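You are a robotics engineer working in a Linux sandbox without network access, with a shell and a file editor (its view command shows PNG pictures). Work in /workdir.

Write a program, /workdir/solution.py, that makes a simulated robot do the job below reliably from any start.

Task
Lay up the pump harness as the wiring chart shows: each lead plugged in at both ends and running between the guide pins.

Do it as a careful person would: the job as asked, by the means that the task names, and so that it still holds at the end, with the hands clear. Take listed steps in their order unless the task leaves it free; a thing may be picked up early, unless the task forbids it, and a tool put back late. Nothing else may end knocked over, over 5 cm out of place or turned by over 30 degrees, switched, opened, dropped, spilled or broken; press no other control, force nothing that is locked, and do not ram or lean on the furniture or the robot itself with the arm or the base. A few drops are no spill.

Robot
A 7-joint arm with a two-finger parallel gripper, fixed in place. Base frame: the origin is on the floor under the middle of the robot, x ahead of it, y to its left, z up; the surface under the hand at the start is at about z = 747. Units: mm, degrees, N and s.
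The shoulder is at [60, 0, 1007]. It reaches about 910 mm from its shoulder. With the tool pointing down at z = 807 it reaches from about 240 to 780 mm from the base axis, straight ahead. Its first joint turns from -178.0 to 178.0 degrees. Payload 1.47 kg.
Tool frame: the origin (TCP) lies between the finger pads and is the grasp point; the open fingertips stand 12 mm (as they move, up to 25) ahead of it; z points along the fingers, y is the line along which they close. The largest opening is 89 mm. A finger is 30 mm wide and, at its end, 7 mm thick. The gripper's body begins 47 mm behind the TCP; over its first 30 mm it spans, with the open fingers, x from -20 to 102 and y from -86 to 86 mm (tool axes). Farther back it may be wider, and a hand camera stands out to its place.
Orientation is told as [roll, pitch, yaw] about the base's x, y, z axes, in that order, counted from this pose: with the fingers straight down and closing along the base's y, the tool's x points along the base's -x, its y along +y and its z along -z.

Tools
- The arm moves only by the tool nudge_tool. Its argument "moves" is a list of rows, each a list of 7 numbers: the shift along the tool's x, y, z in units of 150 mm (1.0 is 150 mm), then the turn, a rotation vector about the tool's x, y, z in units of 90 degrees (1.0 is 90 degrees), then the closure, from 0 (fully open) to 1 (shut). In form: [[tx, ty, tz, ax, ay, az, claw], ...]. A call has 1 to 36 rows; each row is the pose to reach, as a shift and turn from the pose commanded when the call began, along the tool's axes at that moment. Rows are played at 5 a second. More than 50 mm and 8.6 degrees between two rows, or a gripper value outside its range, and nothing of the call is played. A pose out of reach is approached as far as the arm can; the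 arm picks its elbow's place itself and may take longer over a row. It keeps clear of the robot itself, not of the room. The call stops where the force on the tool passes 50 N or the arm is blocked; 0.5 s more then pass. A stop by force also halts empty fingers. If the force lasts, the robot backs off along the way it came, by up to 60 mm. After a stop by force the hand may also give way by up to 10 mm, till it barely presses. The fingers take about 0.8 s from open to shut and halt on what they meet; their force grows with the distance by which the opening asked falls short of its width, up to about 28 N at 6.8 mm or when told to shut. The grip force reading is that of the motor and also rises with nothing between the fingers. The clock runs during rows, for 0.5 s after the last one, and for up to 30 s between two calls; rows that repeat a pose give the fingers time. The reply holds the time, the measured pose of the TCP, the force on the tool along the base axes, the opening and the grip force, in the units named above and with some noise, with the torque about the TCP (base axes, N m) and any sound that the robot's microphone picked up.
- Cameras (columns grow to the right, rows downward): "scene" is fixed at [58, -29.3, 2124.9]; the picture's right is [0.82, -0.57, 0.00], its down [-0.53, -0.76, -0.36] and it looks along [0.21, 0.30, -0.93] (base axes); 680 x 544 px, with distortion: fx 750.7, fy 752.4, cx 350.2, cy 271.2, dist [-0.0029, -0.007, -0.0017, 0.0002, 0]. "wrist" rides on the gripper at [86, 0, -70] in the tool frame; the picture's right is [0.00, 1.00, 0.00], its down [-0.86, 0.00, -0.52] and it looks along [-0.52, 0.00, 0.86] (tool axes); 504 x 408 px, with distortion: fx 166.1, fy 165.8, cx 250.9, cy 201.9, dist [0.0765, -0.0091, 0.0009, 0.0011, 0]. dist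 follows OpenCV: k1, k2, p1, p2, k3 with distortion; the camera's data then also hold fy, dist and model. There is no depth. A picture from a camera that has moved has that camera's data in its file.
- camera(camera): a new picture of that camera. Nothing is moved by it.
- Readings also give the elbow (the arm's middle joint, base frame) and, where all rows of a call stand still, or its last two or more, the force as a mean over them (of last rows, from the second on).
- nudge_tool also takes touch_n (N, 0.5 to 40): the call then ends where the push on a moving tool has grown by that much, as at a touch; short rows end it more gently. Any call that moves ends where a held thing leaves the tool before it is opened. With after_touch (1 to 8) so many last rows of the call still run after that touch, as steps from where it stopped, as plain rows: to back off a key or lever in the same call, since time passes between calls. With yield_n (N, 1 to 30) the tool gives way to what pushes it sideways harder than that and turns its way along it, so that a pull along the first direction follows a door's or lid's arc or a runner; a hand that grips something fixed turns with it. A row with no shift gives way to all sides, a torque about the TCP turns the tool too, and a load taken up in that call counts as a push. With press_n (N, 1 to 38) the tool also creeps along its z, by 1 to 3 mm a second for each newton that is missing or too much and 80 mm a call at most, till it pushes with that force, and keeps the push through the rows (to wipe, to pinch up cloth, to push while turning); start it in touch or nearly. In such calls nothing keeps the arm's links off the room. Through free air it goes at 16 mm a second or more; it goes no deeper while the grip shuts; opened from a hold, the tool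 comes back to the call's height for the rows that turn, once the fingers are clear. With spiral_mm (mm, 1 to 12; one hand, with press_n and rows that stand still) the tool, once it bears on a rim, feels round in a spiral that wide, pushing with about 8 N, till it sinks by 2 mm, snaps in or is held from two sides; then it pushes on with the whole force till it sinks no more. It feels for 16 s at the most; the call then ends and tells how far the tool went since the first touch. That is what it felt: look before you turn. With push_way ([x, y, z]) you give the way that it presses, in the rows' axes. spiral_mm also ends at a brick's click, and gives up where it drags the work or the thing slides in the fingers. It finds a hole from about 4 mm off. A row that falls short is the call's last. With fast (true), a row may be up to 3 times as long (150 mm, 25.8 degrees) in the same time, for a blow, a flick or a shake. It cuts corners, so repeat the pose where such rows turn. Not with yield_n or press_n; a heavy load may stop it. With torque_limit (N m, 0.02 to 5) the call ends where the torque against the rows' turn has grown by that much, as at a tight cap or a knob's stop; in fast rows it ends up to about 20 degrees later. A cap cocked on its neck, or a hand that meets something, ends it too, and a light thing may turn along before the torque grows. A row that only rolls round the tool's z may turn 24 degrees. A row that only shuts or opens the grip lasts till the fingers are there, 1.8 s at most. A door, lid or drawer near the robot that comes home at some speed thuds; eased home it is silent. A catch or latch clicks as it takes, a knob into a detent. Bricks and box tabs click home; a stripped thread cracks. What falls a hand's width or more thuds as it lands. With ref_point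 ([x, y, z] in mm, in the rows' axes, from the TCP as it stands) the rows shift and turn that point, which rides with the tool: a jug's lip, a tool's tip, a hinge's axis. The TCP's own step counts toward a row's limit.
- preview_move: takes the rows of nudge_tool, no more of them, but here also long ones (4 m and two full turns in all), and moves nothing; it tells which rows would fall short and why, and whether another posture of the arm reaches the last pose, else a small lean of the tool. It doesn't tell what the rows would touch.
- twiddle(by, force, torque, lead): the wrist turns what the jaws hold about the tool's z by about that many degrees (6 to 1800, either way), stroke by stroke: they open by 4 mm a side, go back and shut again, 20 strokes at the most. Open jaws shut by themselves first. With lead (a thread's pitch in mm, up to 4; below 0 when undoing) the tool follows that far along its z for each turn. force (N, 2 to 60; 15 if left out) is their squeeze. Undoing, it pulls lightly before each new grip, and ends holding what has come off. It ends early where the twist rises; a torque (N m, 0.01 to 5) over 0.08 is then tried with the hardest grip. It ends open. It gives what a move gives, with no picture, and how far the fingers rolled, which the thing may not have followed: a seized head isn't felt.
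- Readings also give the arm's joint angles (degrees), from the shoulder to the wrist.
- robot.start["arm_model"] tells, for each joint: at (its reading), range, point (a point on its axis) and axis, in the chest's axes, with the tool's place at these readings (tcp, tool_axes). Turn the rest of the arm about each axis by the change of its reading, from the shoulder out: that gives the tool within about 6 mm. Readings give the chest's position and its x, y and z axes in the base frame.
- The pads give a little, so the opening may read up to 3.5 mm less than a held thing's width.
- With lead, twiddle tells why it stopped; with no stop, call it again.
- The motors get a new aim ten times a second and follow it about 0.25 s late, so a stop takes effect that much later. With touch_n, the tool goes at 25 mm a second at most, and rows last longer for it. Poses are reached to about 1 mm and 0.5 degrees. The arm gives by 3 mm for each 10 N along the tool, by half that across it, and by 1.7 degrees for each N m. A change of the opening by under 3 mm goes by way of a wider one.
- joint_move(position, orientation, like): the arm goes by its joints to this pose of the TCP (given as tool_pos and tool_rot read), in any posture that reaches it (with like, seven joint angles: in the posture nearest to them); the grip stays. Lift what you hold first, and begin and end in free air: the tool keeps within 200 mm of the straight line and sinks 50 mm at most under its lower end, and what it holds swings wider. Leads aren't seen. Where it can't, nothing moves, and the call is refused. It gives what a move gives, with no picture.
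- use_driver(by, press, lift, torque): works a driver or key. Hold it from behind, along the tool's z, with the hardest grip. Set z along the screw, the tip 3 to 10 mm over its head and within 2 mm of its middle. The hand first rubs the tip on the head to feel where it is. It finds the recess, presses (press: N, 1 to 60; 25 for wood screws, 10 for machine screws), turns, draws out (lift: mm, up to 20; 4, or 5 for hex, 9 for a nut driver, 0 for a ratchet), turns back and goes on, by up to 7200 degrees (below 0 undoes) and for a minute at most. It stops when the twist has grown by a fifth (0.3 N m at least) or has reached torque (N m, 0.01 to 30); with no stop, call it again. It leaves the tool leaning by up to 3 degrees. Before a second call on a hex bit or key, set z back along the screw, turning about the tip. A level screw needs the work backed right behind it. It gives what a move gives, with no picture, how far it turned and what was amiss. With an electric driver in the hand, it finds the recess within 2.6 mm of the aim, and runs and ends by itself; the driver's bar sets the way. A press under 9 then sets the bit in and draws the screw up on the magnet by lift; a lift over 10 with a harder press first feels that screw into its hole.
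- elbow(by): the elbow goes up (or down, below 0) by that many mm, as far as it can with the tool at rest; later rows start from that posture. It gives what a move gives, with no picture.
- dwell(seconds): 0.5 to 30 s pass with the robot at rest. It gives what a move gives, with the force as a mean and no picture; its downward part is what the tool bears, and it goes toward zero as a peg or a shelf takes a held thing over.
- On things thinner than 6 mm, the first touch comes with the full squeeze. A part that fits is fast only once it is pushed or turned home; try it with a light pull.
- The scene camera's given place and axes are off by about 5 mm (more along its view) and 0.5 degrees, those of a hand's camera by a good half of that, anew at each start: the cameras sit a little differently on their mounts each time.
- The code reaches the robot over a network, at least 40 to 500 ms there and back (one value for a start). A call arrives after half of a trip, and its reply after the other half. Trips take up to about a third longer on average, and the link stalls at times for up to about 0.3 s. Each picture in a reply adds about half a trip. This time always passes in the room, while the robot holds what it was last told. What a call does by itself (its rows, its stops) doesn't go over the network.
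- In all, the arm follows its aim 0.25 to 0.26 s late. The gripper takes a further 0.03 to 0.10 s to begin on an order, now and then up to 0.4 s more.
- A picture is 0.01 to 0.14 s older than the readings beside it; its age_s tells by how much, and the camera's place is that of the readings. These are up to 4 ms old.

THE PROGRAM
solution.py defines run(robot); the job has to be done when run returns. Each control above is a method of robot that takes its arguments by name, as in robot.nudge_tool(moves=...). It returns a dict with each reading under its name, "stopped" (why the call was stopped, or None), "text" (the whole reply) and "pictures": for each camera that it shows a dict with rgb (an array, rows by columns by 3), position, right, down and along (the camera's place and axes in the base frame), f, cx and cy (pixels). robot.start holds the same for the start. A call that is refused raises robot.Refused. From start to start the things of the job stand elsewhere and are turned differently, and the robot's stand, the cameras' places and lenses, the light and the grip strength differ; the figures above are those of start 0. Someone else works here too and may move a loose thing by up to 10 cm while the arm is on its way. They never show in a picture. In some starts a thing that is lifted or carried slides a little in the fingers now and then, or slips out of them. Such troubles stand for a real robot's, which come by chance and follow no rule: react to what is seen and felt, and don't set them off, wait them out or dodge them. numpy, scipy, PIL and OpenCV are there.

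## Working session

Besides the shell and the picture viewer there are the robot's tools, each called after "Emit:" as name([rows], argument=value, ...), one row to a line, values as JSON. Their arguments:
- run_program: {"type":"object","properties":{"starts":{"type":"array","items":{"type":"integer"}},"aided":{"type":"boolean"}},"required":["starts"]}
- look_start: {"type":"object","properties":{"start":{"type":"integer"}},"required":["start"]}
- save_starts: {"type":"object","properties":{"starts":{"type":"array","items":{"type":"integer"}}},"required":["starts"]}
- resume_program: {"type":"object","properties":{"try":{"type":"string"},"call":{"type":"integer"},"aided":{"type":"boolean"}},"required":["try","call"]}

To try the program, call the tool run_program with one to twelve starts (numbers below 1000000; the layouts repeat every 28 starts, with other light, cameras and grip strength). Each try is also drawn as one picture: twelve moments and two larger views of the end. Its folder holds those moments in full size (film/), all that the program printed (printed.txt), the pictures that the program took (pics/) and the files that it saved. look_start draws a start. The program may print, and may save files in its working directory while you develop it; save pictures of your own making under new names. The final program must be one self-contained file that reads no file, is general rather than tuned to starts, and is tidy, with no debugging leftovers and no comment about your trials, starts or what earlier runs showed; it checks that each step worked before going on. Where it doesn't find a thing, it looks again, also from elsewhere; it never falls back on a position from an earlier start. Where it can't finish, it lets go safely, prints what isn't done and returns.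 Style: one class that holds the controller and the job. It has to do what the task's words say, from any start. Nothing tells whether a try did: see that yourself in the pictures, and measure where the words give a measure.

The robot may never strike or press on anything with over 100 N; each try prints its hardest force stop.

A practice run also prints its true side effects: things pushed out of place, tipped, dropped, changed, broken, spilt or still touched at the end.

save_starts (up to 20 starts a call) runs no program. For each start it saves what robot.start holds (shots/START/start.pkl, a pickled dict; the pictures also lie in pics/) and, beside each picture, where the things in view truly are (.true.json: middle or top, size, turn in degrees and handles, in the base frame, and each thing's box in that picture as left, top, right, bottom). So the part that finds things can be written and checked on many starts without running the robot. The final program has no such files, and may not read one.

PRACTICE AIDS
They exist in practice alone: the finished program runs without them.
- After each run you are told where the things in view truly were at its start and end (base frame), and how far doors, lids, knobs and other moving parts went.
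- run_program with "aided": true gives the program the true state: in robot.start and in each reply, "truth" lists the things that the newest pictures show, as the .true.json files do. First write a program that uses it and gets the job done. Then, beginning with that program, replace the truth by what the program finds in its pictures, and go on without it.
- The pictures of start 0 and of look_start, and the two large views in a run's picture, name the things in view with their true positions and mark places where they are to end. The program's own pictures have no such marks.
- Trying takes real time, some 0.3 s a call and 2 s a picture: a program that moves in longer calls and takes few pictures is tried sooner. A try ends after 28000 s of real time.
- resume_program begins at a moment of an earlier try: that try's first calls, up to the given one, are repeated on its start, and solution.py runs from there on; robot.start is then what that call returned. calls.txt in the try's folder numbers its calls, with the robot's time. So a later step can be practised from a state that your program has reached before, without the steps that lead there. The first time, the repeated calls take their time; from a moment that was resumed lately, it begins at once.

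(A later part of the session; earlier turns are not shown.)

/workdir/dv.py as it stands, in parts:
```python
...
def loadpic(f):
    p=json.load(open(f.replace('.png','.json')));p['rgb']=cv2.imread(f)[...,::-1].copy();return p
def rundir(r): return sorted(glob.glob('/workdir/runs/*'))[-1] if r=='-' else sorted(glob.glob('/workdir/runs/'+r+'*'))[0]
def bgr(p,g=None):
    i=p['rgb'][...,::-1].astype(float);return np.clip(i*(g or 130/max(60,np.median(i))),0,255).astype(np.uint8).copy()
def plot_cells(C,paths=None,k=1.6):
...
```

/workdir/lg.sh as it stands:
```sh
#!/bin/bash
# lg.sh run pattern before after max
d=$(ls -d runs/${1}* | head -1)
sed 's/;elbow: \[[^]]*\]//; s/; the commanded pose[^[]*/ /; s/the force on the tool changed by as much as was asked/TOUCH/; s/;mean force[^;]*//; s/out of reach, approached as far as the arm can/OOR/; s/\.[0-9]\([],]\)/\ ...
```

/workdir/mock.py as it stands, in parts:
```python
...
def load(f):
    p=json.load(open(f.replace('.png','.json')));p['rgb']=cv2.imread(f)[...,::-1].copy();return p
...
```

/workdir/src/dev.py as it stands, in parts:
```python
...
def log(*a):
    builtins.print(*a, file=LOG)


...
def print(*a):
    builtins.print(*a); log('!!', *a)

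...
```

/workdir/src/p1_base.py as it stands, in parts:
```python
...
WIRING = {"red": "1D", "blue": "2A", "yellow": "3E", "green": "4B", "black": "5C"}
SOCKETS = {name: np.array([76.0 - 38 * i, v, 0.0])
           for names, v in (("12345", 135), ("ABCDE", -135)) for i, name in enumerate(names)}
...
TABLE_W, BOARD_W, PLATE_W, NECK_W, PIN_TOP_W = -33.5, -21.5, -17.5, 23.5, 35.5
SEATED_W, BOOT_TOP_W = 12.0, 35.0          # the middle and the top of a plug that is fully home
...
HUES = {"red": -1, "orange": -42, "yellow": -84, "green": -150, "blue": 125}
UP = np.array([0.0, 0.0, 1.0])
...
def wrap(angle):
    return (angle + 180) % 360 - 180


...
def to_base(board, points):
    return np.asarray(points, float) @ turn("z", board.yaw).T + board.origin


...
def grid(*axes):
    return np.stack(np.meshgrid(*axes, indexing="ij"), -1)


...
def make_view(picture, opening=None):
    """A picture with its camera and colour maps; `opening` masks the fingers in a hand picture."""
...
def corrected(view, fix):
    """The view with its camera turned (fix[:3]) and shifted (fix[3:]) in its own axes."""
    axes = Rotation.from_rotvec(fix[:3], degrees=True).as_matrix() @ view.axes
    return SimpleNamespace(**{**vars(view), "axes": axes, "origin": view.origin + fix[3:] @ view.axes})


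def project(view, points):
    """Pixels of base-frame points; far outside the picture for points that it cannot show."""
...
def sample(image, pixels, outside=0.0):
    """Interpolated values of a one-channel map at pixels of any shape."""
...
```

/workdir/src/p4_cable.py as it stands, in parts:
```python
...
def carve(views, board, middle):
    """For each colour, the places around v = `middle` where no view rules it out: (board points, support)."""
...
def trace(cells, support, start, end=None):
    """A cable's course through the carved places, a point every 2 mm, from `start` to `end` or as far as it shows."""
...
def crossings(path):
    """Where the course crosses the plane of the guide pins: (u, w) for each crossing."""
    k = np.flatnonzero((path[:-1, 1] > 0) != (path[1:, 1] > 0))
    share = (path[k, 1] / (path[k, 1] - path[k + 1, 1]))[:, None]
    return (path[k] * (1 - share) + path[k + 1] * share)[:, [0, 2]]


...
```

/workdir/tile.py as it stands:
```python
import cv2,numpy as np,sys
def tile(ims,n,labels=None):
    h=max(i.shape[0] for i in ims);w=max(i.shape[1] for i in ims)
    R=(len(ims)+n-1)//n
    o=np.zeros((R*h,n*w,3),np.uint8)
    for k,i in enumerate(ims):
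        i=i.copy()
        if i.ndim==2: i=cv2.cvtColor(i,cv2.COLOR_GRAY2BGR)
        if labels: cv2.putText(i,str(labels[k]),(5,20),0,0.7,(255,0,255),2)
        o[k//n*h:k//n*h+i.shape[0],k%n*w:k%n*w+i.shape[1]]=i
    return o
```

```bash
cd /workdir; for s in 9 1 6; do echo "== $s"; grep -E 'PATHS|GRASP|LEAD|!!' runs/020_start$s/log.txt | sed 's/, /,/g; s/\[\[/[/g; s/\]\]/]/g; s/\. / /g; s/  */ /g' | cut -c1-210 | head -34; done
```

```text
== 9
LEAD black
!! black: the arm was stopped (stopped in row 9: the held thing left the tool; the commanded pose is now the measured one)
PATHS bla:458 x[74,31] low[220,76,42,13]
GRASP black 458 239 220 [76 42 13.] -57 -2 v 22
PATHS bla:460 x[9,-7] low[226,1,18,-13]
LEAD blue
PATHS blu:446 x[162,10] low[242,162,-5,10] bla:462 x[8,-7] low[228,1,18,-14]
GRASP blue 446 216 238 [162 -1 10.] -95 1 v -22
PATHS blu:452 x[9,-13] low[226,8,-6,-13] bla:462 x[8,-9] low[222,4,7,-10]
LEAD yellow
PATHS blu:452 x[9,-11] low[228,8,-7,-11] yel:452 x[73,87] low[242,68,-46,73] bla:464 x[9,-8] low[222,4,7,-10]
GRASP yellow 452 216 194 [76 -6 85.] -65 -17 v 22
PATHS blu:450 x[9,-5] low[210,14,10,-10] yel:454 x[68,63] low[226,68,-22,60] bla:460 x[8,-9] low[224,3,9,-11]
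GRASP yellow 454 235 214 [ 70 -10 61.] -90 -7 v 22
PATHS blu:450 x[9,-10] low[214,12,8,-11] yel:454 x[66,61] low[228,65,-22,59] bla:458 x[8,-9] low[226,4,8,-11]
GRASP yellow 454 199 222 [ 66 -16 59.] -97 -3 v -23
PATHS blu:448 x[12,-5] low[206,17,13,-7] yel:454 x[8,-4] low[226,7,-3,-5] bla:472 x[9,-17] low[234,9,1,-17]
LEAD green
PATHS blu:450 x[12,-7] low[210,15,11,-8] yel:456 x[8,-5] low[226,7,-2,-5] gre:454 x[114,68] low[218,108,46,55] bla:472 x[9,-16] low[234,9,1,-16]
GRASP green 454 227 248 [120 20 60.] -87 17 v -22
PATHS blu:448 x[12,-8] low[210,14,9,-8] yel:452 x[8,-4] low[226,6,-5,-4] gre:456 x[4,1] low[232,8,-13,-1] bla:464 x[9,-7] low[226,7,3,-7]
LEAD red
PATHS red:458 x[106,47] low[212,114,-24,36] blu:454 x[12,-8] low[240,10,-18,-10] yel:452 x[7,-3] low[230,4,-8,-4] gre:464 x[5,-6] low[226,6,-3,-6] bla:464 x[9,-5] low[244,15,-12,-7]
GRASP red 458 236 214 [114 -25 36.] -95 1 v 22
PATHS red:460 x[9,4] low[234,9,9,2] blu:448 x[12,-8] low[234,10,-12,-8] yel:462 x[7,-13] low[242,8,2,-13] gre:466 x[7,-10] low[230,8,-1,-11] bla:460 x[8,-5] low[236,9,-6,-5]
PATHS red:458 x[9,4] low[234,9,9,2] blu:452 x[12,-8] low[234,10,-12,-8] yel:464 x[7,-13] low[240,8,4,-13] gre:466 x[7,-10] low[230,8,-1,-11] bla:460 x[8,-3] low[238,9,-8,-5]
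!! home 12345ABCDE laid ['black','blue','green','red','yellow']
== 1
LEAD black
PATHS bla:460 x[50,57] low[194,53,44,32]
GRASP black 460 240 262 [44 -3 60.] -154 17 v -22
PATHS bla:464 x[8,-2] low[200,3,19,-13]
LEAD red
PATHS red:456 x[123,47] low[232,124,-46,27] bla:464 x[8,-4] low[198,1,22,-14]
GRASP red 456 235 214 [131 -30 29.] -102 -15 v 22
PATHS red:464 x[-4,-6] low[234,-2,12,-15] bla:466 x[8,-2] low[200,3,24,-16]
LEAD blue
!! blue: the arm was stopped (stopped in row 6: the held thing left the tool; the commanded pose is now the measured one)
!! blue: the fingers did not close on the blue cable alone
!! blue: the fingers did not close on the blue plug alone
PATHS red:464 x[-4,-2] low[242,-1,15,-15] blu:652 x[9,2] low[220,11,22,-14] bla:468 x[8,6] low[202,9,31,-18]
LEAD green
PATHS red:460 x[1,2] low[232,14,26,-11] blu:476 x[110,82] low[356,40,-127,57] gre:456 x[109,82] low[238,126,34,80] bla:470 x[8,7] low[208,10,25,-17]
GRASP blue 476 231 252 [ 81 -42 84.] -118 0 v -22
PATHS red:462 x[0,5] low[248,16,32,-11] blu:494 x[10,5] low[218,47,13,4] gre:460 x[7,8] low[258,47,13,4] bla:466 x[8,7] low[206,23,38,-16]
LEAD yellow
PATHS red:462 x[0,7] low[246,17,34,-13] blu:486 x[78,77] low[364,27,-100,40] yel:454 x[78,78] low[244,74,-47,66] gre:462 x[7,8] low[256,50,13,2] bla:474 x[8,9] low[208,23,37,-16]
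GRASP blue 486 236 256 [ 54 -59 66.] -157 3 v -22
PATHS red:464 x[-1,-1] low[254,14,31,-11] blu:516 x[11,2] low[218,44,13,-3] yel:456 x[7,4] low[242,8,1,4] gre:460 x[11,4] low[256,48,14,-3] bla:470 x[8,-2] low[206,23,40,-18]
PATHS red:466 x[-1,1] low[254,14,31,-11] blu:492 x[10,4] low[234,36,11,-3] yel:456 x[7,4] low[242,8,1,4] gre:460 x[11,4] low[262,42,12,-4] bla:470 x[8,-3] low[206,24,41,-18]
!! home 12345ABCDE laid ['black','blue','green','red','yellow']
== 6
LEAD blue
PATHS blu:478 x[165,4] low[234,177,27,-8]
GRASP blue 478 232 254 [172 11 -2.] -118 23 v -22
!! the fingers did not close on the blue cable alone
PATHS blu:462 x[157,12] low[218,168,32,1]
GRASP blue 462 242 258 [157 -2 12.] -102 7 v -22
PATHS blu:None
LEAD red
!! red: the arm was stopped (stopped in row 1: the held thing left the tool; the commanded pose is now the measured one)
PATHS red:458 x[97,8] low[216,99,-12,6] blu:388 x[77,122] low[106,57,57,64]
GRASP red 458 236 216 [ 99 -12 6.] -89 0 v 22
PATHS red:446 x[9,-8] low[230,9,1,-8] blu:380 x[80,122] low[108,60,58,65]
GRASP blue 380 183 206 [ 81 -7 120.] -78 -16 v -23
!! the fingers did not close on the blue cable alone
PATHS red:454 x[9,-9] low[230,9,9,-11] blu:374 x[79,118] low[108,60,56,65]
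GRASP blue 374 198 220 [ 79 -24 103.] -96 -37 v -22
!! the fingers did not close on the blue cable alone
PATHS red:456 x[9,-8] low[230,9,11,-11] blu:378 x[79,118] low[108,60,57,64]
GRASP blue 378 164 142 [68 34 86.] -71 44 v 22
!! the fingers did not close on the blue cable alone
PATHS red:458 x[9,-8] low[232,9,11,-11] blu:390 x[79,113] low[118,63,50,59]
LEAD yellow
PATHS red:458 x[9,-11] low[232,8,9,-11] blu:396 x[68,64] low[238,64,-38,41] yel:452 x[68,64] low[238,58,-40,41]
GRASP blue 396 191 164 [58 21 74.] -59 -22 v 27
PATHS red:416 x[3,19] low[226,-2,-13,12] blu:386 x[80,113] low[118,65,49,59] yel:None
GRASP blue 386 204 226 [ 79 -23 99.] -95 -41 v -22
!! the fingers did not close on the blue cable alone
PATHS red:412 x[3,23] low[224,-3,-13,17] blu:382 x[80,114] low[110,63,56,65] yel:None
GRASP blue 382 166 144 [70 31 85.] -73 42 v 22
!! the fingers did not close on the blue cable alone
PATHS red:418 x[3,18] low[226,-2,-12,12] blu:390 x[80,121] low[108,63,57,65] yel:None
GRASP blue 390 188 210 [ 80 -9 113.] -91 -41 v -22
!! the fingers did not close on the blue cable alone
PATHS red:414 x[3,23] low[224,-3,-13,17] blu:388 x[80,120] low[108,63,57,65] yel:None
```

```bash
cd /workdir && cat > t11.py <<'E'
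"""t11 run idx...: re-trace stored surveys; prints crossings; draws overlay of the last. env Z=zoom on guide, C=colour cells"""
from dv import *
import sys,os
BG={'red':(0,0,255),'blue':(255,80,0),'yellow':(0,220,220),'green':(0,200,0),'black':(255,255,255)}
d=rundir(sys.argv[1]);pk=sorted(glob.glob(d+'/paths*.pkl'))
N=int(os.environ.get('N',5));Z=int(os.environ.get('Z',0));COL=os.environ.get('C')
for i in map(int,sys.argv[2:]):
    board,fix,old,pic=pickle.load(open(pk[i],'rb'))[:4]
    fs=[f for f in sorted(glob.glob(d+'/pics/*.png'),key=lambda f:int(os.path.basename(f).split('_')[0])) if not os.path.basename(f).startswith('000')][pic-N:pic]
    V=[corrected(make_view(loadpic(f),26),fix) for f in fs]
    t=time.time();C=carve(V,board,0);t1=time.time()
    P={c:trace(*C[c],*(SOCKETS[n]+UP*BOOT_TOP_W for n in WIRING[c])) for c in old}
    print(i,'%.1f %.1f'%(t1-t,time.time()-t1),len(C['red'][0]),{c:None if p is None else (2*len(p),crossings(p).round().astype(int).tolist()) for c,p in P.items()})
ims=[]
for f,v in zip(fs,V):
    k=4 if Z else 1;im=cv2.resize(bgr(loadpic(f)),None,fx=k,fy=k,interpolation=cv2.INTER_CUBIC)
    for c,p in P.items():
        if p is not None and (Z or c==COL):
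            for x in ((project(v,to_base(board,p))+.5)*k-.5)[::2 if Z else 4]:
                q=tuple(int(round(a)) for a in x)
                if Z: cv2.circle(im,q,2,(0,0,0),-1)
                cv2.circle(im,q,1,BG[c] if Z else (255,0,255),-1)
    if Z: x,y=(project(v,to_base(board,[0,0,10]))*k).astype(int);im=np.pad(im,((400,400),(400,400),(0,0)))[y+200:y+600,x+150:x+650]
    else: im=im[:300]
    ims.append(im)
im=tile(ims,3)
if COL:
    b=plot_cells({COL:C[COL]},{COL:P.get(COL)},1.2);im=np.vstack([im,np.pad(b,((0,0),(0,im.shape[1]-b.shape[1]),(0,0)))])
cv2.imwrite('v/a.png',im)
E
C=blue python3 t11.py 020_start6 2 3
```

```text
2 0.6 0.0 10915 {'blue': None}
3 0.5 0.0 13779 {'red': (458, [[97, 8]]), 'blue': (388, [[77, 122]])}
```

View /workdir/v/a.png

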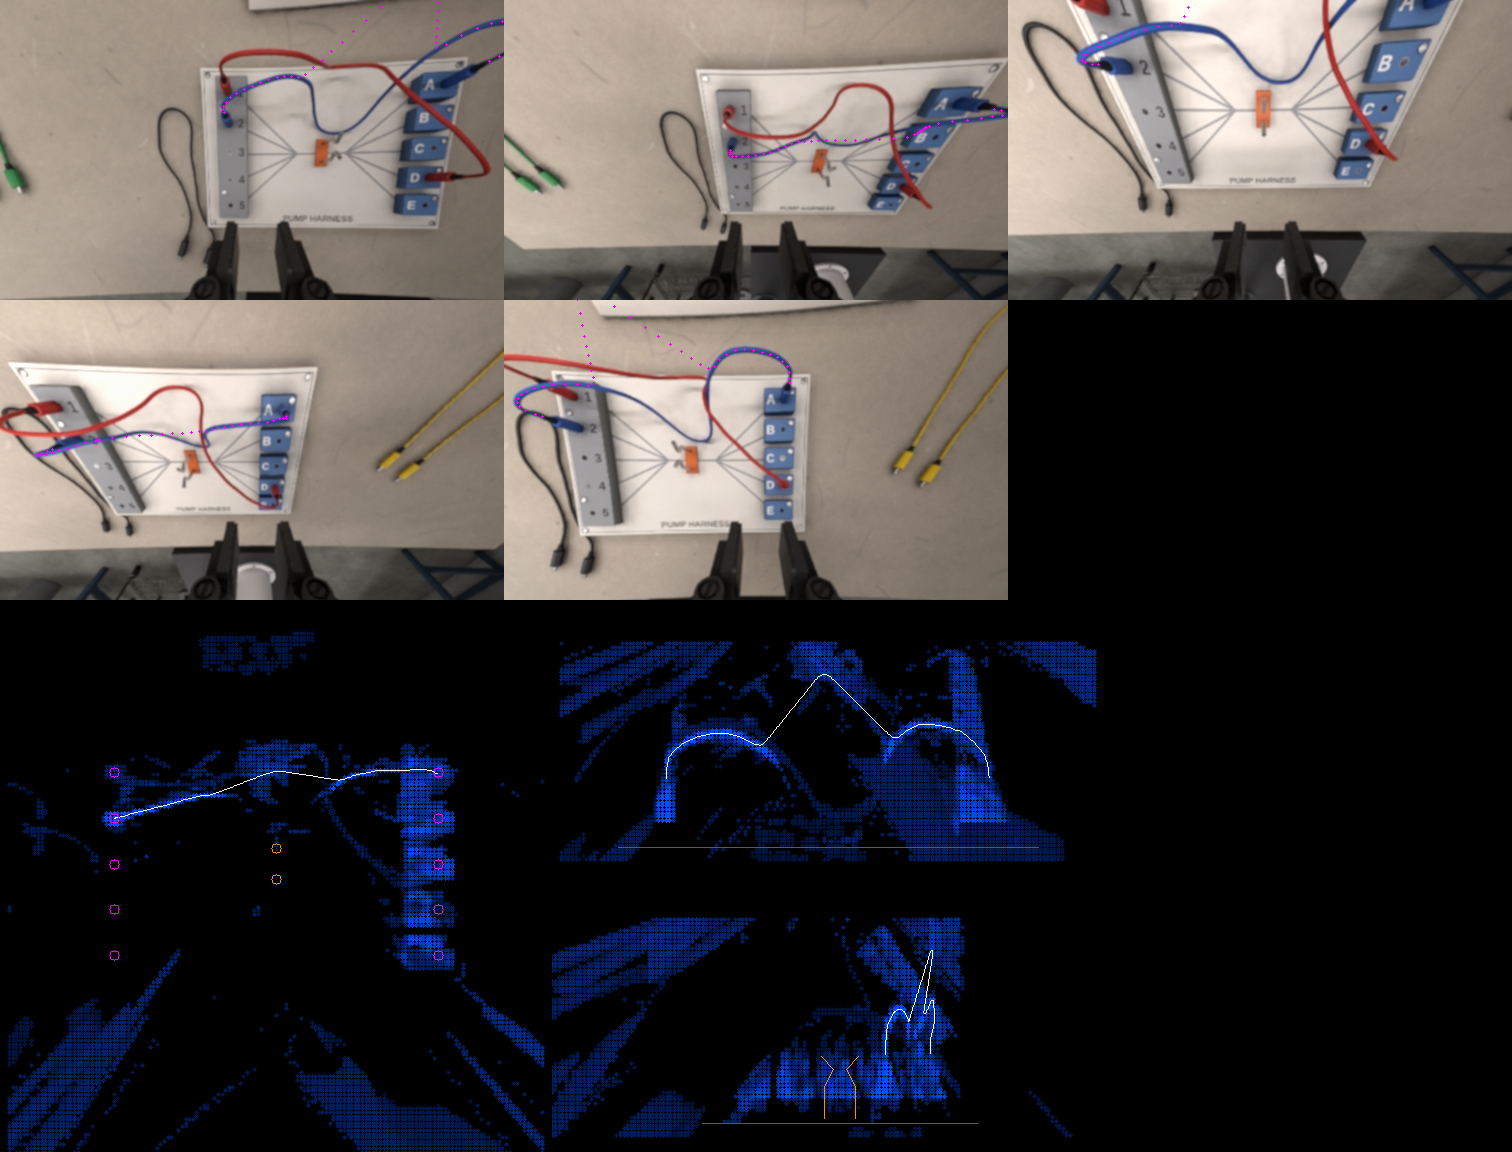

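```bash
cd /workdir && cat >> dv.py <<'E'
import os
def picfiles(d): return [f for f in sorted(glob.glob(d+'/pics/*.png'),key=lambda f:int(os.path.basename(f).split('_')[0])) if not os.path.basename(f).startswith('000')]
def survey(run,i,N=5):
    d=rundir(run);board,fix,old,pic=pickle.load(open(sorted(glob.glob(d+'/paths*.pkl'))[i],'rb'))[:4]
    fs=picfiles(d)[pic-N:pic];P=[loadpic(f) for f in fs]
    return board,old,P,[corrected(make_view(p,26),fix) for p in P]
E
python3 - <<'E'
from dv import *
rows=[]
for run,i in (('020_start6',-1),('020_start0',-1),('020_start18',-1),('020_start1',-1)):
    b,old,P,V=survey(run,i);p=P[0];v=V[0]
    x,y=project(v,to_base(b,[10,0,10])).astype(int);sl=np.s_[y-55:y+45,x-62:x+63]
    logs=np.log(p['rgb'].astype(np.float32)+8);ch=np.dstack([logs[...,0]-logs[...,1],logs[...,2]-logs[...,1]])
    q=np.clip(128+100*ch,0,255).astype(np.uint8);bg=(np.dstack([cv2.medianBlur(q[...,k].copy(),41) for k in (0,1)]).astype(np.float32)-128)/100
    d=ch-bg;st=np.hypot(*d.transpose(2,0,1));h=np.degrees(np.arctan2(d[...,1],d[...,0]))
    hsv=np.dstack([(h%360)/2,np.full(h.shape,255),255*np.clip(st/.5,0,1)]).astype(np.uint8)
    cur=np.clip(sum(v.colour[c][...,None]*np.array(k) for c,k in {'red':(0,0,255),'blue':(255,80,0),'yellow':(0,220,220),'green':(0,200,0),'black':(200,200,200)}.items()),0,255).astype(np.uint8)
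    rows.append(np.hstack([cv2.resize(a[sl],None,fx=3.6,fy=3.6,interpolation=cv2.INTER_NEAREST) for a in (bgr(p),cur,cv2.cvtColor(hsv,cv2.COLOR_HSV2BGR))]))
cv2.imwrite('v/a.png',np.vstack(rows))
E
```

```text
(no output)
```

View /workdir/v/a.png

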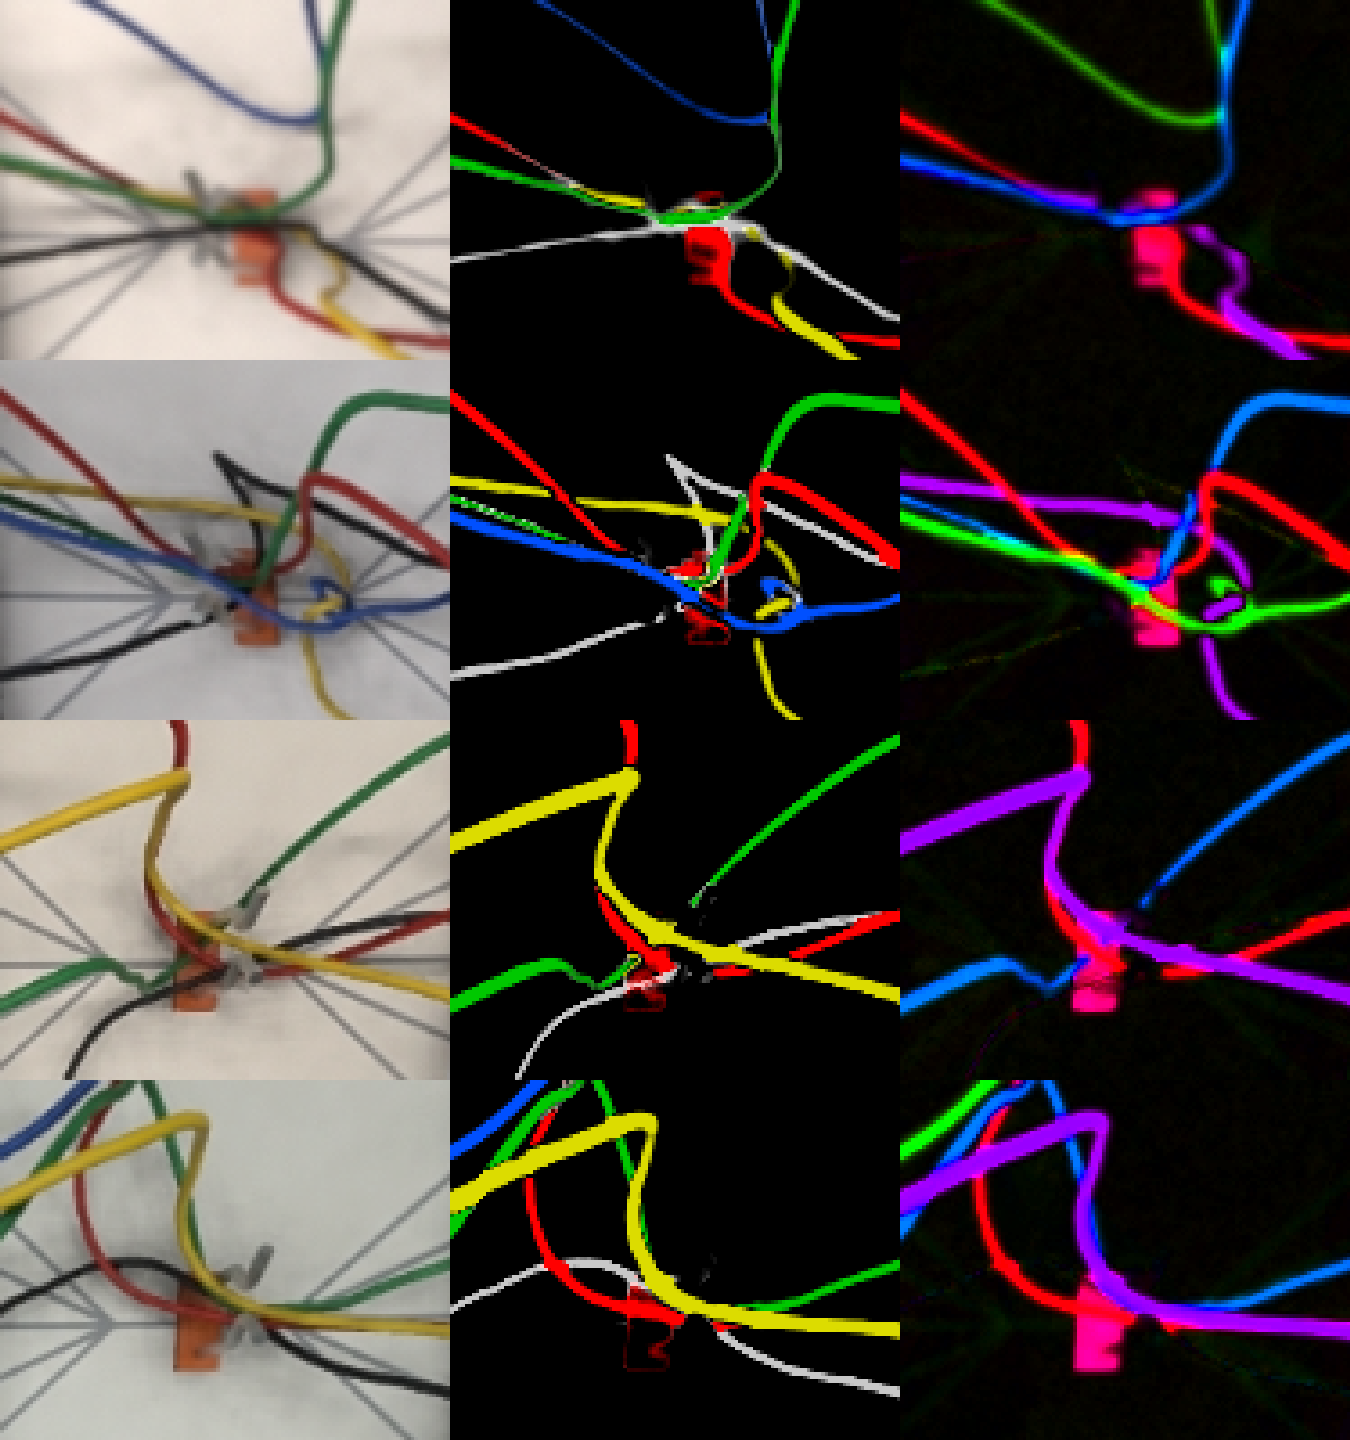

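```bash
cd /workdir && python3 - <<'E'
from dv import *
np.set_printoptions(precision=2,suppress=True)
for s in (0,1,4,6,9,10,16,18):
    b,old,P,V=survey('020_start%d/'%s if 0 else '020_start%d'%s,-1)
    out={}
    for p,v in zip(P,V):
        logs=np.log(p['rgb'].astype(np.float32)+8);ch=np.dstack([logs[...,0]-logs[...,1],logs[...,2]-logs[...,1]])
        q=np.clip(128+100*ch,0,255).astype(np.uint8);bg=(np.dstack([cv2.medianBlur(q[...,k].copy(),41) for k in (0,1)]).astype(np.float32)-128)/100
        d=ch-bg
        pts={c:q for c,q in old.items() if q is not None and c!='black'};pts['plate']=grid(np.arange(-20,-13,2.),np.arange(-6,7,2.),[PLATE_W]).reshape(-1,3)
        for c,q in pts.items():
            px=project(v,to_base(b,q));ok=sample(v.clear,px)>.9;a,bb=sample(d[...,0],px)[ok],sample(d[...,1],px)[ok]
            k=np.hypot(a,bb)>.15;out.setdefault(c,[]).append(np.c_[np.degrees(np.arctan2(bb,a)),np.hypot(a,bb)][k])
    print(s,' '.join('%s %s %.2f'%(c[:3],(np.percentile(wrap(np.vstack(x)[:,0]-HUES.get(c,0)),[15,50,85])+HUES.get(c,0)).round().astype(int),np.median(np.vstack(x)[:,1])) for c,x in out.items()))
E
for s in 0 16 10; do echo "== $s"; grep -E 'PATHS|GRASP|LEAD|TEASE|!!' runs/020_start$s/log.txt | sed 's/, /,/g; s/\[\[/[/g; s/\]\]/]/g; s/\. / /g; s/  */ /g; s/ low\[[^]]*\]//g; s/the fingers did not close on/NOGRIP/' | cut -c1-150 | head -30; done
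```

```text
0 red [-8 -2  1] 0.86 blu [109 118 126] 0.52 yel [-83 -79 -75] 0.63 gre [-153 -147 -129] 0.60 pla [-29 -20  12] 0.44
1 red [-55  -3   0] 0.82 blu [115 210 218] 0.59 yel [-84 -81 -79] 0.92 gre [-152 -147 -129] 0.64 pla [-70 -34 -27] 0.63
4 blu [115 123 130] 0.64 yel [-84 -82 -79] 0.91 gre [-153 -149 -141] 0.72 pla [-35 -29 -21] 0.53
6 red [-46  -3   0] 0.70 blu [106 118 124] 0.58 gre [-152 -144 -135] 0.52 pla [-28 -22 -15] 0.47
9 red [-6 -2  0] 0.93 blu [110 122 131] 0.63 yel [-83 -80 -76] 0.87 gre [-152 -148 -140] 0.69 pla [-35 -28 -23] 0.58
10 red [-6 -1  2] 0.80 blu [113 121 126] 0.60 yel [-82 -80 -77] 0.80 pla [-39 -29 -19] 0.59
16 red [-13  -1   2] 0.84 blu [109 118 125] 0.57 yel [-84 -79 -67] 0.78 pla [-32 -28 -21] 0.54
18 red [-18  -4   1] 0.90 blu [ -5 106 279] 0.65 yel [-83 -81 -77] 0.87 pla [-70 -31 -25] 0.59
== 0
LEAD black
PATHS bla:458 x[61,6]
GRASP black 458 239 218 [ 46 30 -17.] -35 -2 v 22
PATHS bla:460 x[6,-5]
LEAD yellow
PATHS yel:454 x[59,39] bla:458 x[5,-5]
GRASP yellow 454 217 196 [ 65 -17 30.] -73 -25 v 22
PATHS yel:458 x[8,8] bla:468 x[-4,-5]
LEAD blue
!! blue: the plug slipped from the fingers
PATHS blu:410 x[-2,60] yel:458 x[33,27] bla:444 x[8,-4]
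GRASP blue 410 198 176 [-6 -9 58.] -108 -8 v 22
PATHS blu:426 x[-8,13] yel:458 x[34,-8] bla:460 x[-5,-7]
GRASP yellow 458 219 182 [36 16 -4.] -99 -26 v 36
!! NOGRIP the yellow cable alone
PATHS blu:422 x[-7,15] yel:454 x[34,-8] bla:460 x[-4,-7]
GRASP yellow 454 235 182 [36 16 -3.] -99 -26 v 36
!! NOGRIP the yellow cable alone
PATHS blu:424 x[-7,14] yel:452 x[34,-8] bla:462 x[-4,-7]
GRASP yellow 452 198 176 [37 21 -0.] -98 -33 v 22
PATHS blu:418 x[-27,32] yel:456 x[17,-10] bla:460 x[-4,-5]
LEAD red
!! red: the plug slipped from the fingers
PATHS red:458 x[119,28] blu:418 x[-27,31] yel:458 x[17,-10] bla:468 x[-8,-8]
GRASP red 458 236 214 [123 -25 15.] -98 -15 v 22
PATHS red:460 x[7,-8] blu:414 x[-27,31] yel:452 x[18,-8] bla:446 x[-5,-6]
GRASP blue 414 200 182 [-27 5 32.] -96 -17 v 22
!! NOGRIP the blue cable alone
PATHS red:460 x[8,-10] blu:416 x[-27,31] yel:454 x[18,-10] bla:458 x[-4,-5]
GRASP yellow 454 217 178 [24 20 -1.] -105 -28 v 36
== 16
LEAD black
PATHS bla:460 x[57,-13]
GRASP black 460 240 218 [ 42 12 -16.] -41 -2 v 22
PATHS bla:466 x[8,-10]
LEAD blue
PATHS blu:522 x[174,-4] bla:464 x[7,-10]
GRASP blue 522 254 280 [189 12 -20.] -131 34 v -26
!! NOGRIP the blue cable alone
PATHS blu:450 x[166,5] bla:464 x[8,-11]
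GRASP blue 450 236 258 [159 -13 10.] -125 27 v -22
PATHS blu:450 x[8,-5] bla:468 x[8,-8]
LEAD yellow
PATHS blu:454 x[8,-4] yel:452 x[75,75] bla:470 x[9,-10]
GRASP yellow 452 216 236 [ 79 -45 64.] -128 2 v -22
PATHS blu:450 x[9,-4] yel:456 x[8,-1] bla:466 x[7,-10]
LEAD green
!! green: the fingers met something beside the green plug
TEASE 184 19 [-26.15980508 430.24618479 -27.91718512] -23.530897654865615 0.6226526116757547 [-60 248 -30.5]
PATHS blu:458 x[9,-7] yel:454 x[8,-2] gre:456 x[113,73] bla:464 x[7,-7]
GRASP green 456 228 206 [90 43 52.] -15 -8 v 22
PATHS blu:456 x[6,-2] yel:452 x[3,-10] gre:460 x[8,10] bla:472 x[0,0]
LEAD red
!! red: the fingers met something beside the red plug
TEASE 128 87 [ -6.66050589 70.12240131 100.24944463] -75.89672505690638 56.696931032903755 [-68 276 -30.5]
PATHS red:458 x[0,6] blu:452 x[13,18] yel:458 x[5,-8] gre:514 x[57,32] bla:472 x[8,1]
GRASP green 514 257 280 [57 61 24.] -88 11 v -23
PATHS red:456 x[2,-2] blu:454 x[12,13] yel:456 x[8,-7] gre:488 x[67,81] bla:466 x[9,-10]
GRASP green 488 262 284 [75 31 58.] -131 47 v -22
PATHS red:466 x[4,-12] blu:454 x[12,12] yel:458 x[9,-9] gre:None bla:466 x[9,-10]
PATHS red:460 x[3,-2] blu:454 x[12,11] yel:458 x[9,-8] gre:None bla:466 x[8,-7]
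== 10
LEAD black
PATHS bla:460 x[53,59]
GRASP black 460 240 262 [54 0 59.] -152 20 v -22
PATHS bla:464 x[8,-7]
LEAD blue
PATHS blu:450 x[164,10] bla:464 x[8,-7]
GRASP blue 450 218 234 [165 8 10.] -95 1 v -22
!! NOGRIP the blue cable alone
PATHS blu:450 x[164,10] bla:464 x[8,-8]
GRASP blue 450 236 222 [165 19 10.] -90 -1 v 22
!! NOGRIP the blue cable alone
PATHS blu:444 x[162,13] bla:460 x[6,-5]
GRASP blue 444 197 220 [162 17 13.] -90 -1 v -23
!! NOGRIP the blue cable alone
PATHS blu:446 x[162,13] bla:462 x[8,-8]
GRASP blue 446 216 236 [162 3 13.] -96 2 v -22
PATHS blu:452 x[18,-7] bla:464 x[8,-11]
LEAD red
PATHS red:462 x[17,-8] blu:450 x[26,-11] bla:466 x[9,-13]
GRASP red 462 238 218 [ 23 35 -14.] -108 -20 v 22
PATHS red:462 x[5,-5] blu:448 x[147,-8] bla:464 x[8,-8]
GRASP blue 448 217 238 [146 -4 -8.] -111 13 v -22
PATHS red:472 x[8,-11] blu:454 x[9,8] bla:464 x[8,-11]
LEAD yellow
!! yellow: the arm was stopped (stopped in row 11: the held thing left the tool; the commanded pose is now the measured one)
!! yellow: NOGRIP the yellow plug alone
TEASE 207 12 [-104.56122484 26.40838877 -14.67454346] 0.2868070501031361 17.56652094120845 [ -60 -252 -30.5]
!! yellow: NOGRIP the yellow plug alone
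TEASE 144 11 [ -52.13172484 -223.06110689 -25.57155775] 111.48288883929516 10.064180295248715 [ -96 -268 -30.5]
PATHS red:470 x[3,-5] blu:456 x[9,-1] yel:456 x[11,41] bla:466 x[8,-7]
```

```bash
cd /workdir && grep -h -o 'heard: [a-z ,]*' runs/020*/log.txt | sort | uniq -c; ./lg.sh 020_start10 'GRASP blue' 0 8 1; echo; W=200 ./lg.sh 020_start16 'beside the red' 12 50 1 | grep -v PLUG | awk 'NR<14 || NR>24' | sed 's/ \[[-0-9 ]*\]$//'; ./lg.sh 020_start16 'pop' 3 1
```

```text
      2 heard: pop 
     75 heard: snap
      3 heard: thud
      1 heard: thud 
GRASP blue 450 218 234 [165.   8.  10.] -95 1 v -22
  . 204 335s 11  P: [487 48 949];F: [-0 0 0];op: 25.7 [-30 -12 38 132 -2 53 66]
  . 205 336s joint 0  P: [487 48 948];F: [-0 0 -0];op: 25.7 [10 -9 1 132 -12 54 73]
  . 206 339s 11  P: [589 8 843];F: [0 -0 -0];op: 25.7 [5 20 -4 112 0 48 96]
  . 207 340s 2  P: [589 8 844];F: [0 -0 1];op: 18.0 [5 20 -4 112 0 48 96]
  . 208 342s 8 {'touch_n': 3} P: [590 9 825];F: [0 -0 -0];op: 18.0;stopped in row 6: TOUCH [5 22 -4 113 0 45 96]
  . 209 343s 2  P: [590 8 825];F: [0 -0 0];op: 0.0 [5 22 -4 113 0 45 96]
!! the fingers did not close on the blue cable alone
  . 210 345s 2  P: [590 8 825];F: [0 0 -0];op: 17.9 [5 22 -4 113 0 45 96]

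  . 492 820s 9  P: [389 288 948];F: [0 0 1];op: 26.1
  . 493 822s 8  P: [433 236 883];F: [0 0 0];op: 26.1
  . 495 824s 5  P: [299 194 882];F: [0 -0 -0];op: 26.1
  . 497 826s 4  P: [373 197 881];F: [0 0 -0];op: 26.1
  . 499 827s 2  P: [372 197 881];F: [-0 0 -0];op: 18.1
  . 500 828s 3  P: [366 211 817];F: [-0 0 0];op: 18.1
  . 501 831s 9 {'touch_n': 5.0} P: [372 201 781];F: [0 1 1];op: 18.1;stopped in row 9: TOUCH
!! red: the fingers met something beside the red plug
  . 503 832s 2  P: [371 201 781];F: [0 -0 3];op: 18.2
  . 504 835s 12  P: [368 210 946];F: [-0 -0 -0];op: 18.2
  . 505 837s 2  P: [368 210 946];F: [0 1 0];op: 26.0
  . 506 840s joint 0  P: [390 0 1109];F: [0 0 0];op: 26.4
  . 507 842s 11  P: [318 230 930];F: [-0 0 0];op: 26.4
  . 525 866s 9 {'touch_n': 3} P: [416 79 891];F: [-0 1 -0];op: 18.0
  . 526 868s 2  P: [416 79 892];F: [1 -0 0];op: 3.1
  . 527 869s 5  P: [416 78 942];F: [-0 -0 0];op: 3.1;heard: pop
  . 528 872s 11  P: [435 209 944];F: [1 -15 -5];op: 3.1
  . 529 875s 11  P: [441 287 817];F: [0 0 0];op: 3.1;heard: pop
  . 530 878s 13 {'touch_n': 4} P: [468 275 769];F: [0 0 2];op: 3.1
  . 531 879s 2  P: [468 276 769];F: [-0 0 2];op: 17.9
  . 532 881s 6  P: [466 277 838];F: [0 0 0];op: 17.9
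  . 533 882s 2  P: [466 277 838];F: [-0 -0 0];op: 26.1
  . 534 885s 11  P: [319 230 930];F: [0 0 -0];op: 26.1
  . 536 887s 7  P: [319 371 930];F: [0 -0 0];op: 26.1
  . 538 890s joint 0  P: [320 369 931];F: [0 0 0];op: 26.1
  . 539 892s 8  P: [259 266 881];F: [-0 -0 -0];op: 26.1
  . 541 894s 5  P: [275 130 880];F: [0 -0 0];op: 26.1
  . 543 895s 4  P: [287 200 881];F: [-0 -0 1];op: 26.1
  . 545 897s 2  P: [287 200 881];F: [-0 -1 -0];op: 18.1
  . 546 898s 5  P: [303 200 813];F: [-0 -0 -0];op: 18.1
  . 547 901s 10 {'touch_n': 5.0} P: [295 200 767];F: [-0 -0 0];op: 18.1
  . 548 902s 2  P: [295 200 767];F: [0 0 0];op: 12.4
  . 549 904s 6  P: [295 199 866];F: [-0 0 -0];op: 12.4
  . 550 907s 10  P: [333 43 931];F: [0 0 0];op: 12.1
  . 551 908s joint 0  P: [335 42 933];F: [-0 1 0];op: 12.1
  . 552 911s 10  P: [385 -150 921];F: [0 0 -0];op: 12.1
  . 553 913s joint 0  P: [386 -150 921];F: [-0 -0 0];op: 12.1
  . 554 915s 10  P: [379 -181 843];F: [-0 0 -0];op: 12.1
  . 555 918s 12 {'touch_n': 5.0} P: [386 -157 813];F: [-0 -0 -0];op: 12.1
  . 556 919s 1 {'touch_n': 5.0} P: [385 -156 808];F: [-0 0 0];op: 12.1
  . 524 864s 2  P: [415 78 932];F: [-0 -0 0];op: 18.2 [0 -17 22 141 -16 59 106]
  . 525 866s 9 {'touch_n': 3} P: [416 79 891];F: [-0 1 -0];op: 18.0 [-1 -13 23 144 -19 52 110]
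  . 526 868s 2  P: [416 79 892];F: [1 -0 0];op: 3.1 [-1 -13 23 144 -19 52 110]
  . 527 869s 5  P: [416 78 942];F: [-0 -0 0];op: 3.1;heard: pop [0 -18 22 140 -15 60 105]
  . 528 872s 11  P: [435 209 944];F: [1 -15 -5];op: 3.1 [13 -8 18 130 -3 55 55]
  . 529 875s 11  P: [441 287 817];F: [0 0 0];op: 3.1;heard: pop [18 15 19 127 -6 39 41]
  . 530 878s 13 {'touch_n': 4} P: [468 275 769];F: [0 0 2];op: 3.1 [19 24 15 123 -11 34 42]
```

```bash
cd /workdir && cat > ms.py <<'E'
"""ms.py run pattern [n]: last measuring views before each log line matching pattern"""
from dv import *
import sys,re
ims=[];L=[]
for run in sys.argv[2:]:
    d=rundir(run);fs=picfiles(d);lines=open(d+'/log.txt').read().split('\n');pic=0
    for i,l in enumerate(lines):
        m=re.match(r'  \. pic (\d+)',l)
        if m: pic=int(m[1])
        if re.search(sys.argv[1],l):
            k=max(j for j in range(i) if lines[j].startswith('PLUG'));print(run[4:],l[:60]);print('\n'.join(re.sub(' +',' ',x) for x in lines[k-2:k+1]))
            for f in fs[pic-3:pic]: ims.append(cv2.resize(bgr(loadpic(f))[70:290,102:402],None,fx=1.25,fy=1.25));L.append(run[4:]+' '+os.path.basename(f)[:3])
cv2.imwrite('v/a.png',tile(ims[:24],3 if len(ims)<13 else 6,L[:24]) if len(ims)<13 else cv2.resize(tile(ims[:24],6,L[:24]),None,fx=.8,fy=.8,interpolation=cv2.INTER_AREA))
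E
python3 ms.py 'met something|plug alone' 020_start16 020_start10 020_start1
```

```text
start16 !! green: the fingers met something beside the green plug
PLUG green fit 0.90 at [-83. 453. -28.] h -23 p 0 ERR along -0.6 side 0.4 z -0.2 head -2 tilt 89
PLUG green fit 0.91 at [-83. 453. -26.] h -23 p 5 ERR along -0.3 side 0.4 z 1.0 head -2 tilt 89
PLUG green fit 0.92 at [-83. 453. -27.] h -22 p 7 ERR along -0.7 side 0.2 z 0.3 head -1 tilt 89
start16 !! red: the fingers met something beside the red plug
PLUG red fit 0.50 at [-56. 201. -28.] h -82 p 0 ERR along -2.5 side -1.2 z -5.2 head -88 tilt 66
PLUG red fit 0.86 at [-54. 199. -21.] h -69 p 27 ERR along -0.1 side 0.4 z 1.0 head -75 tilt 66
PLUG red fit 0.86 at [-54. 199. -21.] h -69 p 27 ERR along -0.2 side 0.4 z 0.8 head -75 tilt 66
start10 !! yellow: the fingers did not close on the yellow plug alon
PLUG yellow fit 0.86 at [-139. -6. -27.] h 29 p 0 ERR along -3.1 side 0.6 z -3.6 head 5 tilt 74
PLUG yellow fit 0.96 at [-137. -5. -23.] h 26 p 20 ERR along -1.1 side 0.2 z 0.6 head 2 tilt 74
PLUG yellow fit 0.96 at [-137. -5. -24.] h 26 p 19 ERR along -1.2 side 0.2 z -0.2 head 2 tilt 74
start10 !! yellow: the fingers did not close on the yellow plug alon
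PLUG yellow fit 0.47 at [ -23. -265. -27.] h 132 p 0 ERR along -1.6 side 2.1 z -5.6 head 25 tilt 63
PLUG yellow fit 0.95 at [ -24. -262. -21.] h 122 p 29 ERR along 0.4 side 0.7 z 1.2 head 15 tilt 63
PLUG yellow fit 0.96 at [ -23. -262. -22.] h 122 p 29 ERR along 0.0 side 0.6 z -0.2 head 16 tilt 63
start10 !! green: the fingers met something beside the green plug
PLUG green fit 0.86 at [-60. 241. -27.] h -53 p 0 ERR along -0.5 side 0.2 z -1.6 head 1 tilt 83
PLUG green fit 0.89 at [-59. 240. -25.] h -54 p 12 ERR along 0.4 side 0.2 z 1.0 head 0 tilt 83
PLUG green fit 0.89 at [-59. 240. -25.] h -54 p 13 ERR along 0.3 side 0.2 z 0.7 head 0 tilt 83
start10 !! green: the fingers met something beside the green plug
PLUG green fit 0.83 at [-59. 301. -27.] h -47 p 0 ERR along -0.4 side -0.3 z -0.6 head -1 tilt 93
PLUG green fit 0.83 at [-59. 301. -27.] h -47 p 0 ERR along -0.4 side -0.3 z -0.5 head -1 tilt 93
PLUG green fit 0.83 at [-59. 301. -28.] h -47 p -0 ERR along -0.5 side -0.3 z -0.8 head -1 tilt 93
start10 !! green: the fingers met something beside the green plug
PLUG green fit 0.79 at [-56. 302. -27.] h -49 p 0 ERR along -0.2 side 0.5 z 0.4 head -2 tilt 92
PLUG green fit 0.80 at [-56. 301. -26.] h -47 p 2 ERR along -0.2 side 0.4 z 1.5 head -0 tilt 92
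PLUG green fit 0.81 at [-56. 301. -26.] h -47 p 4 ERR along -0.1 side 0.3 z 2.1 head 0 tilt 92
start1 !! blue: the fingers did not close on the blue plug alone
PLUG blue fit 0.32 at [ -38. -188. -28.] h 55 p 0 ERR along 0.8 side -0.4 z -9.4 head -6 tilt 48
PLUG blue fit 0.86 at [ -40. -188. -16.] h 58 p 45 ERR along 0.1 side 0.6 z 2.2 head -3 tilt 48
PLUG blue fit 0.87 at [ -40. -188. -17.] h 58 p 45 ERR along -0.2 side 0.6 z 1.3 head -3 tilt 48
```

View /workdir/v/a.png

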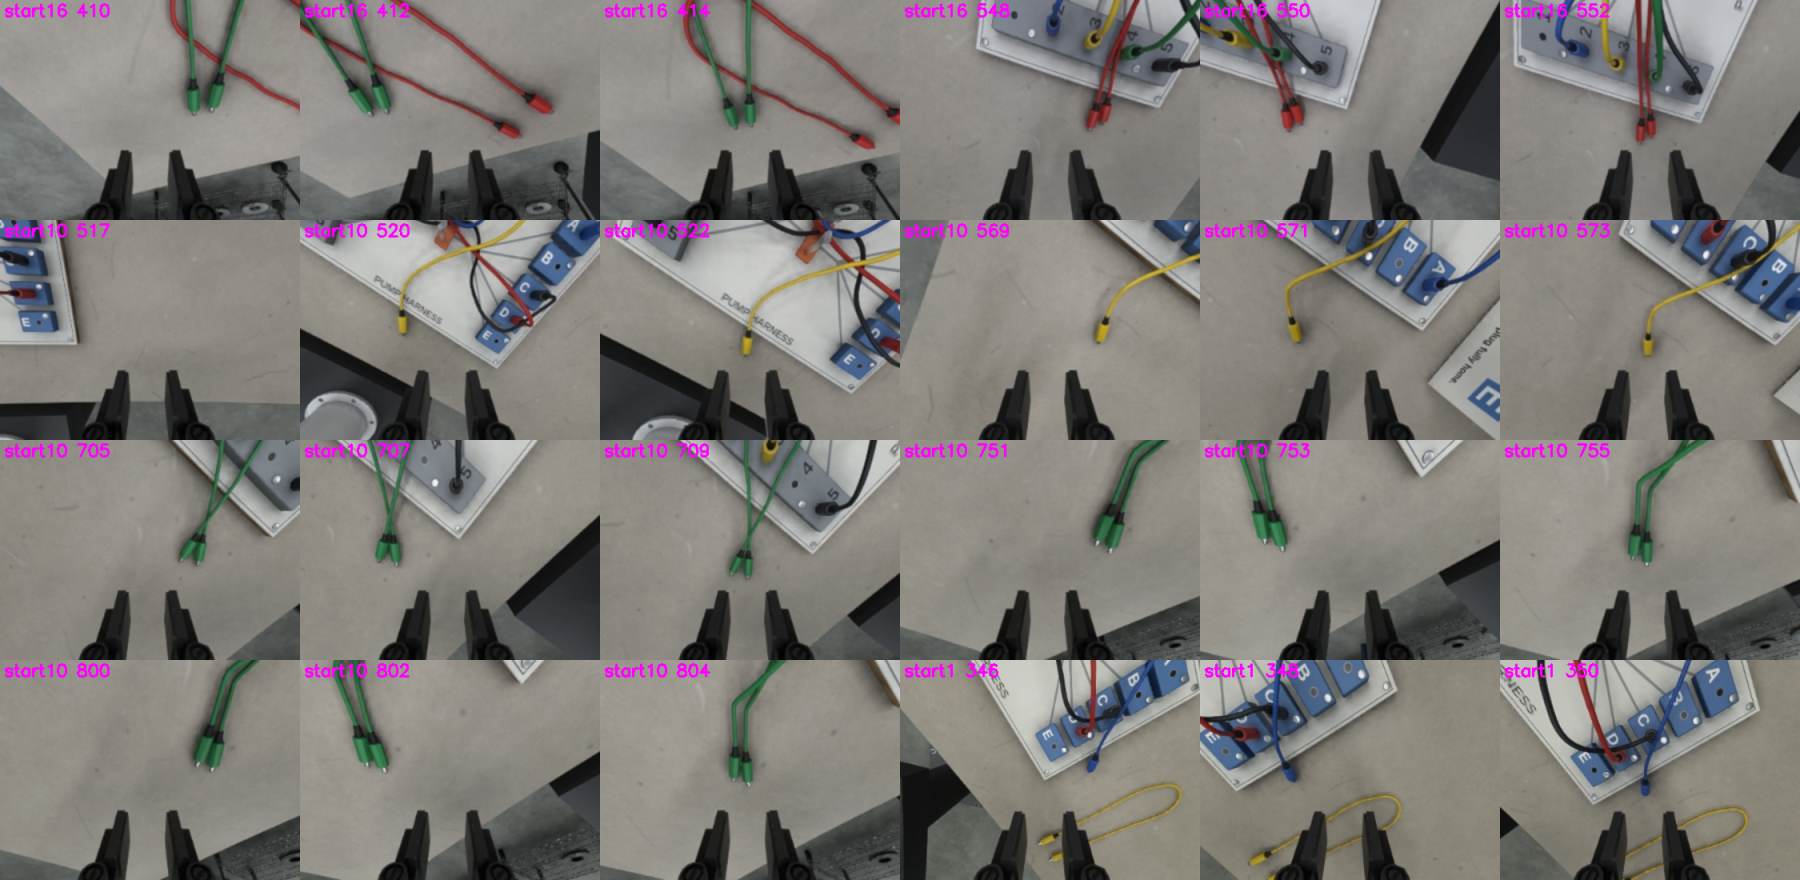

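```bash
cd /workdir && for s in 10 1; do W=150 ./lg.sh 020_start$s 'plug alone' 2 0; done; grep -h -E 'OVER|LEAD' runs/020_start10/log.txt runs/020_start16/log.txt | sed 's/np.float64//g; s/\([0-9]\.[0-9]\)[0-9]*/\1/g; s/[(),'"'"']//g' | cut -c1-200; python3 - <<'E'
from dv import *
import re
ims=[];L=[]
for run,col in (('020_start10','red'),('020_start16','green')):
    d=rundir(run);fs=picfiles(d);pic=0;lines=open(d+'/log.txt').read().split('\n')
    for l in lines:
        m=re.match(r'  \. pic (\d+)',l)
        if m: pic=int(m[1])
        if l=='LEAD '+col: break
    for f in (fs[pic+1],fs[pic+5],fs[pic+6]) if col=='red' else (fs[pic+1],fs[pic+12],fs[pic+16]): ims.append(bgr(loadpic(f))[:300]);L.append(os.path.basename(f))
cv2.imwrite('v/a.png',tile(ims,3,L))
E
```

```text
  . 474 777s 10 {'touch_n': 5.0} P: [289 -5 776];F: [-2 0 1];op: 18.2;stopped in row 10: TOUCH [42 -67 -82 177 -84 58 15]
  . 475 778s 2  P: [289 -3 778];F: [-1 0 5];op: 8.7 [42 -67 -82 177 -84 58 15]
!! yellow: the fingers did not close on the yellow plug alone
--
  . 523 852s 9 {'touch_n': 5.0} P: [402 -264 779];F: [0 0 0];op: 17.7 [-43 23 3 119 5 56 -166]
  . 524 853s 2  P: [402 -265 779];F: [-0 -0 3];op: 0.0 [-43 23 3 119 5 56 -166]
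!! yellow: the fingers did not close on the yellow plug alone
  . 308 579s 9 {'touch_n': 5.0} P: [441 307 782];F: [-0 -0 0];op: 17.9 [44 21 -15 128 68 42 -129]
  . 309 580s 2  P: [441 307 782];F: [-0 -1 1];op: 0.3 [44 21 -15 128 67 43 -129]
!! blue: the fingers did not close on the blue plug alone
OVER Counter {red: 100.0 blue: 0.7 yellow: 1.1 green: 100.0 black: 100.0}
OVER Counter{red green: 37} {red: 1.0 blue: 0.7 yellow: 1.1 green: 3.4 black: 0.6}
LEAD black
OVER Counter{red green: 41} {red: 1.0 blue: 100.0 yellow: 100.0 green: 3.4}
OVER Counter {red: 1.0 blue: 0.7 yellow: 1.1 green: 3.4}
LEAD blue
OVER Counter{red green: 40} {red: 1.0 yellow: 100.0 green: 3.4}
OVER Counter {red: 1.0 yellow: 1.1 green: 3.4}
LEAD red
OVER Counter {yellow: 100.0 green: 1.5}
OVER Counter {yellow: 1.1 green: 1.5}
LEAD yellow
LEAD green
OVER Counter {red: 100.0 blue: 0.8 yellow: 1.2 green: 100.0 black: 100.0}
OVER Counter{green red: 29 red green: 6 black green: 1} {red: 4.5 blue: 0.8 yellow: 1.2 green: 2.6 black: 0.4}
LEAD black
OVER Counter {red: 100.0 blue: 0.8 yellow: 1.2 green: 100.0}
OVER Counter{green red: 32 red green: 4} {red: 4.4 blue: 0.8 yellow: 1.2 green: 2.7}
LEAD blue
OVER Counter{green red: 32 red green: 5} {red: 4.3 yellow: 100.0 green: 2.6}
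OVER Counter {red: 4.3 yellow: 1.2 green: 2.6}
LEAD yellow
OVER Counter{green red: 30 red green: 7} {red: 4.3 green: 2.6}
LEAD green
LEAD red
```

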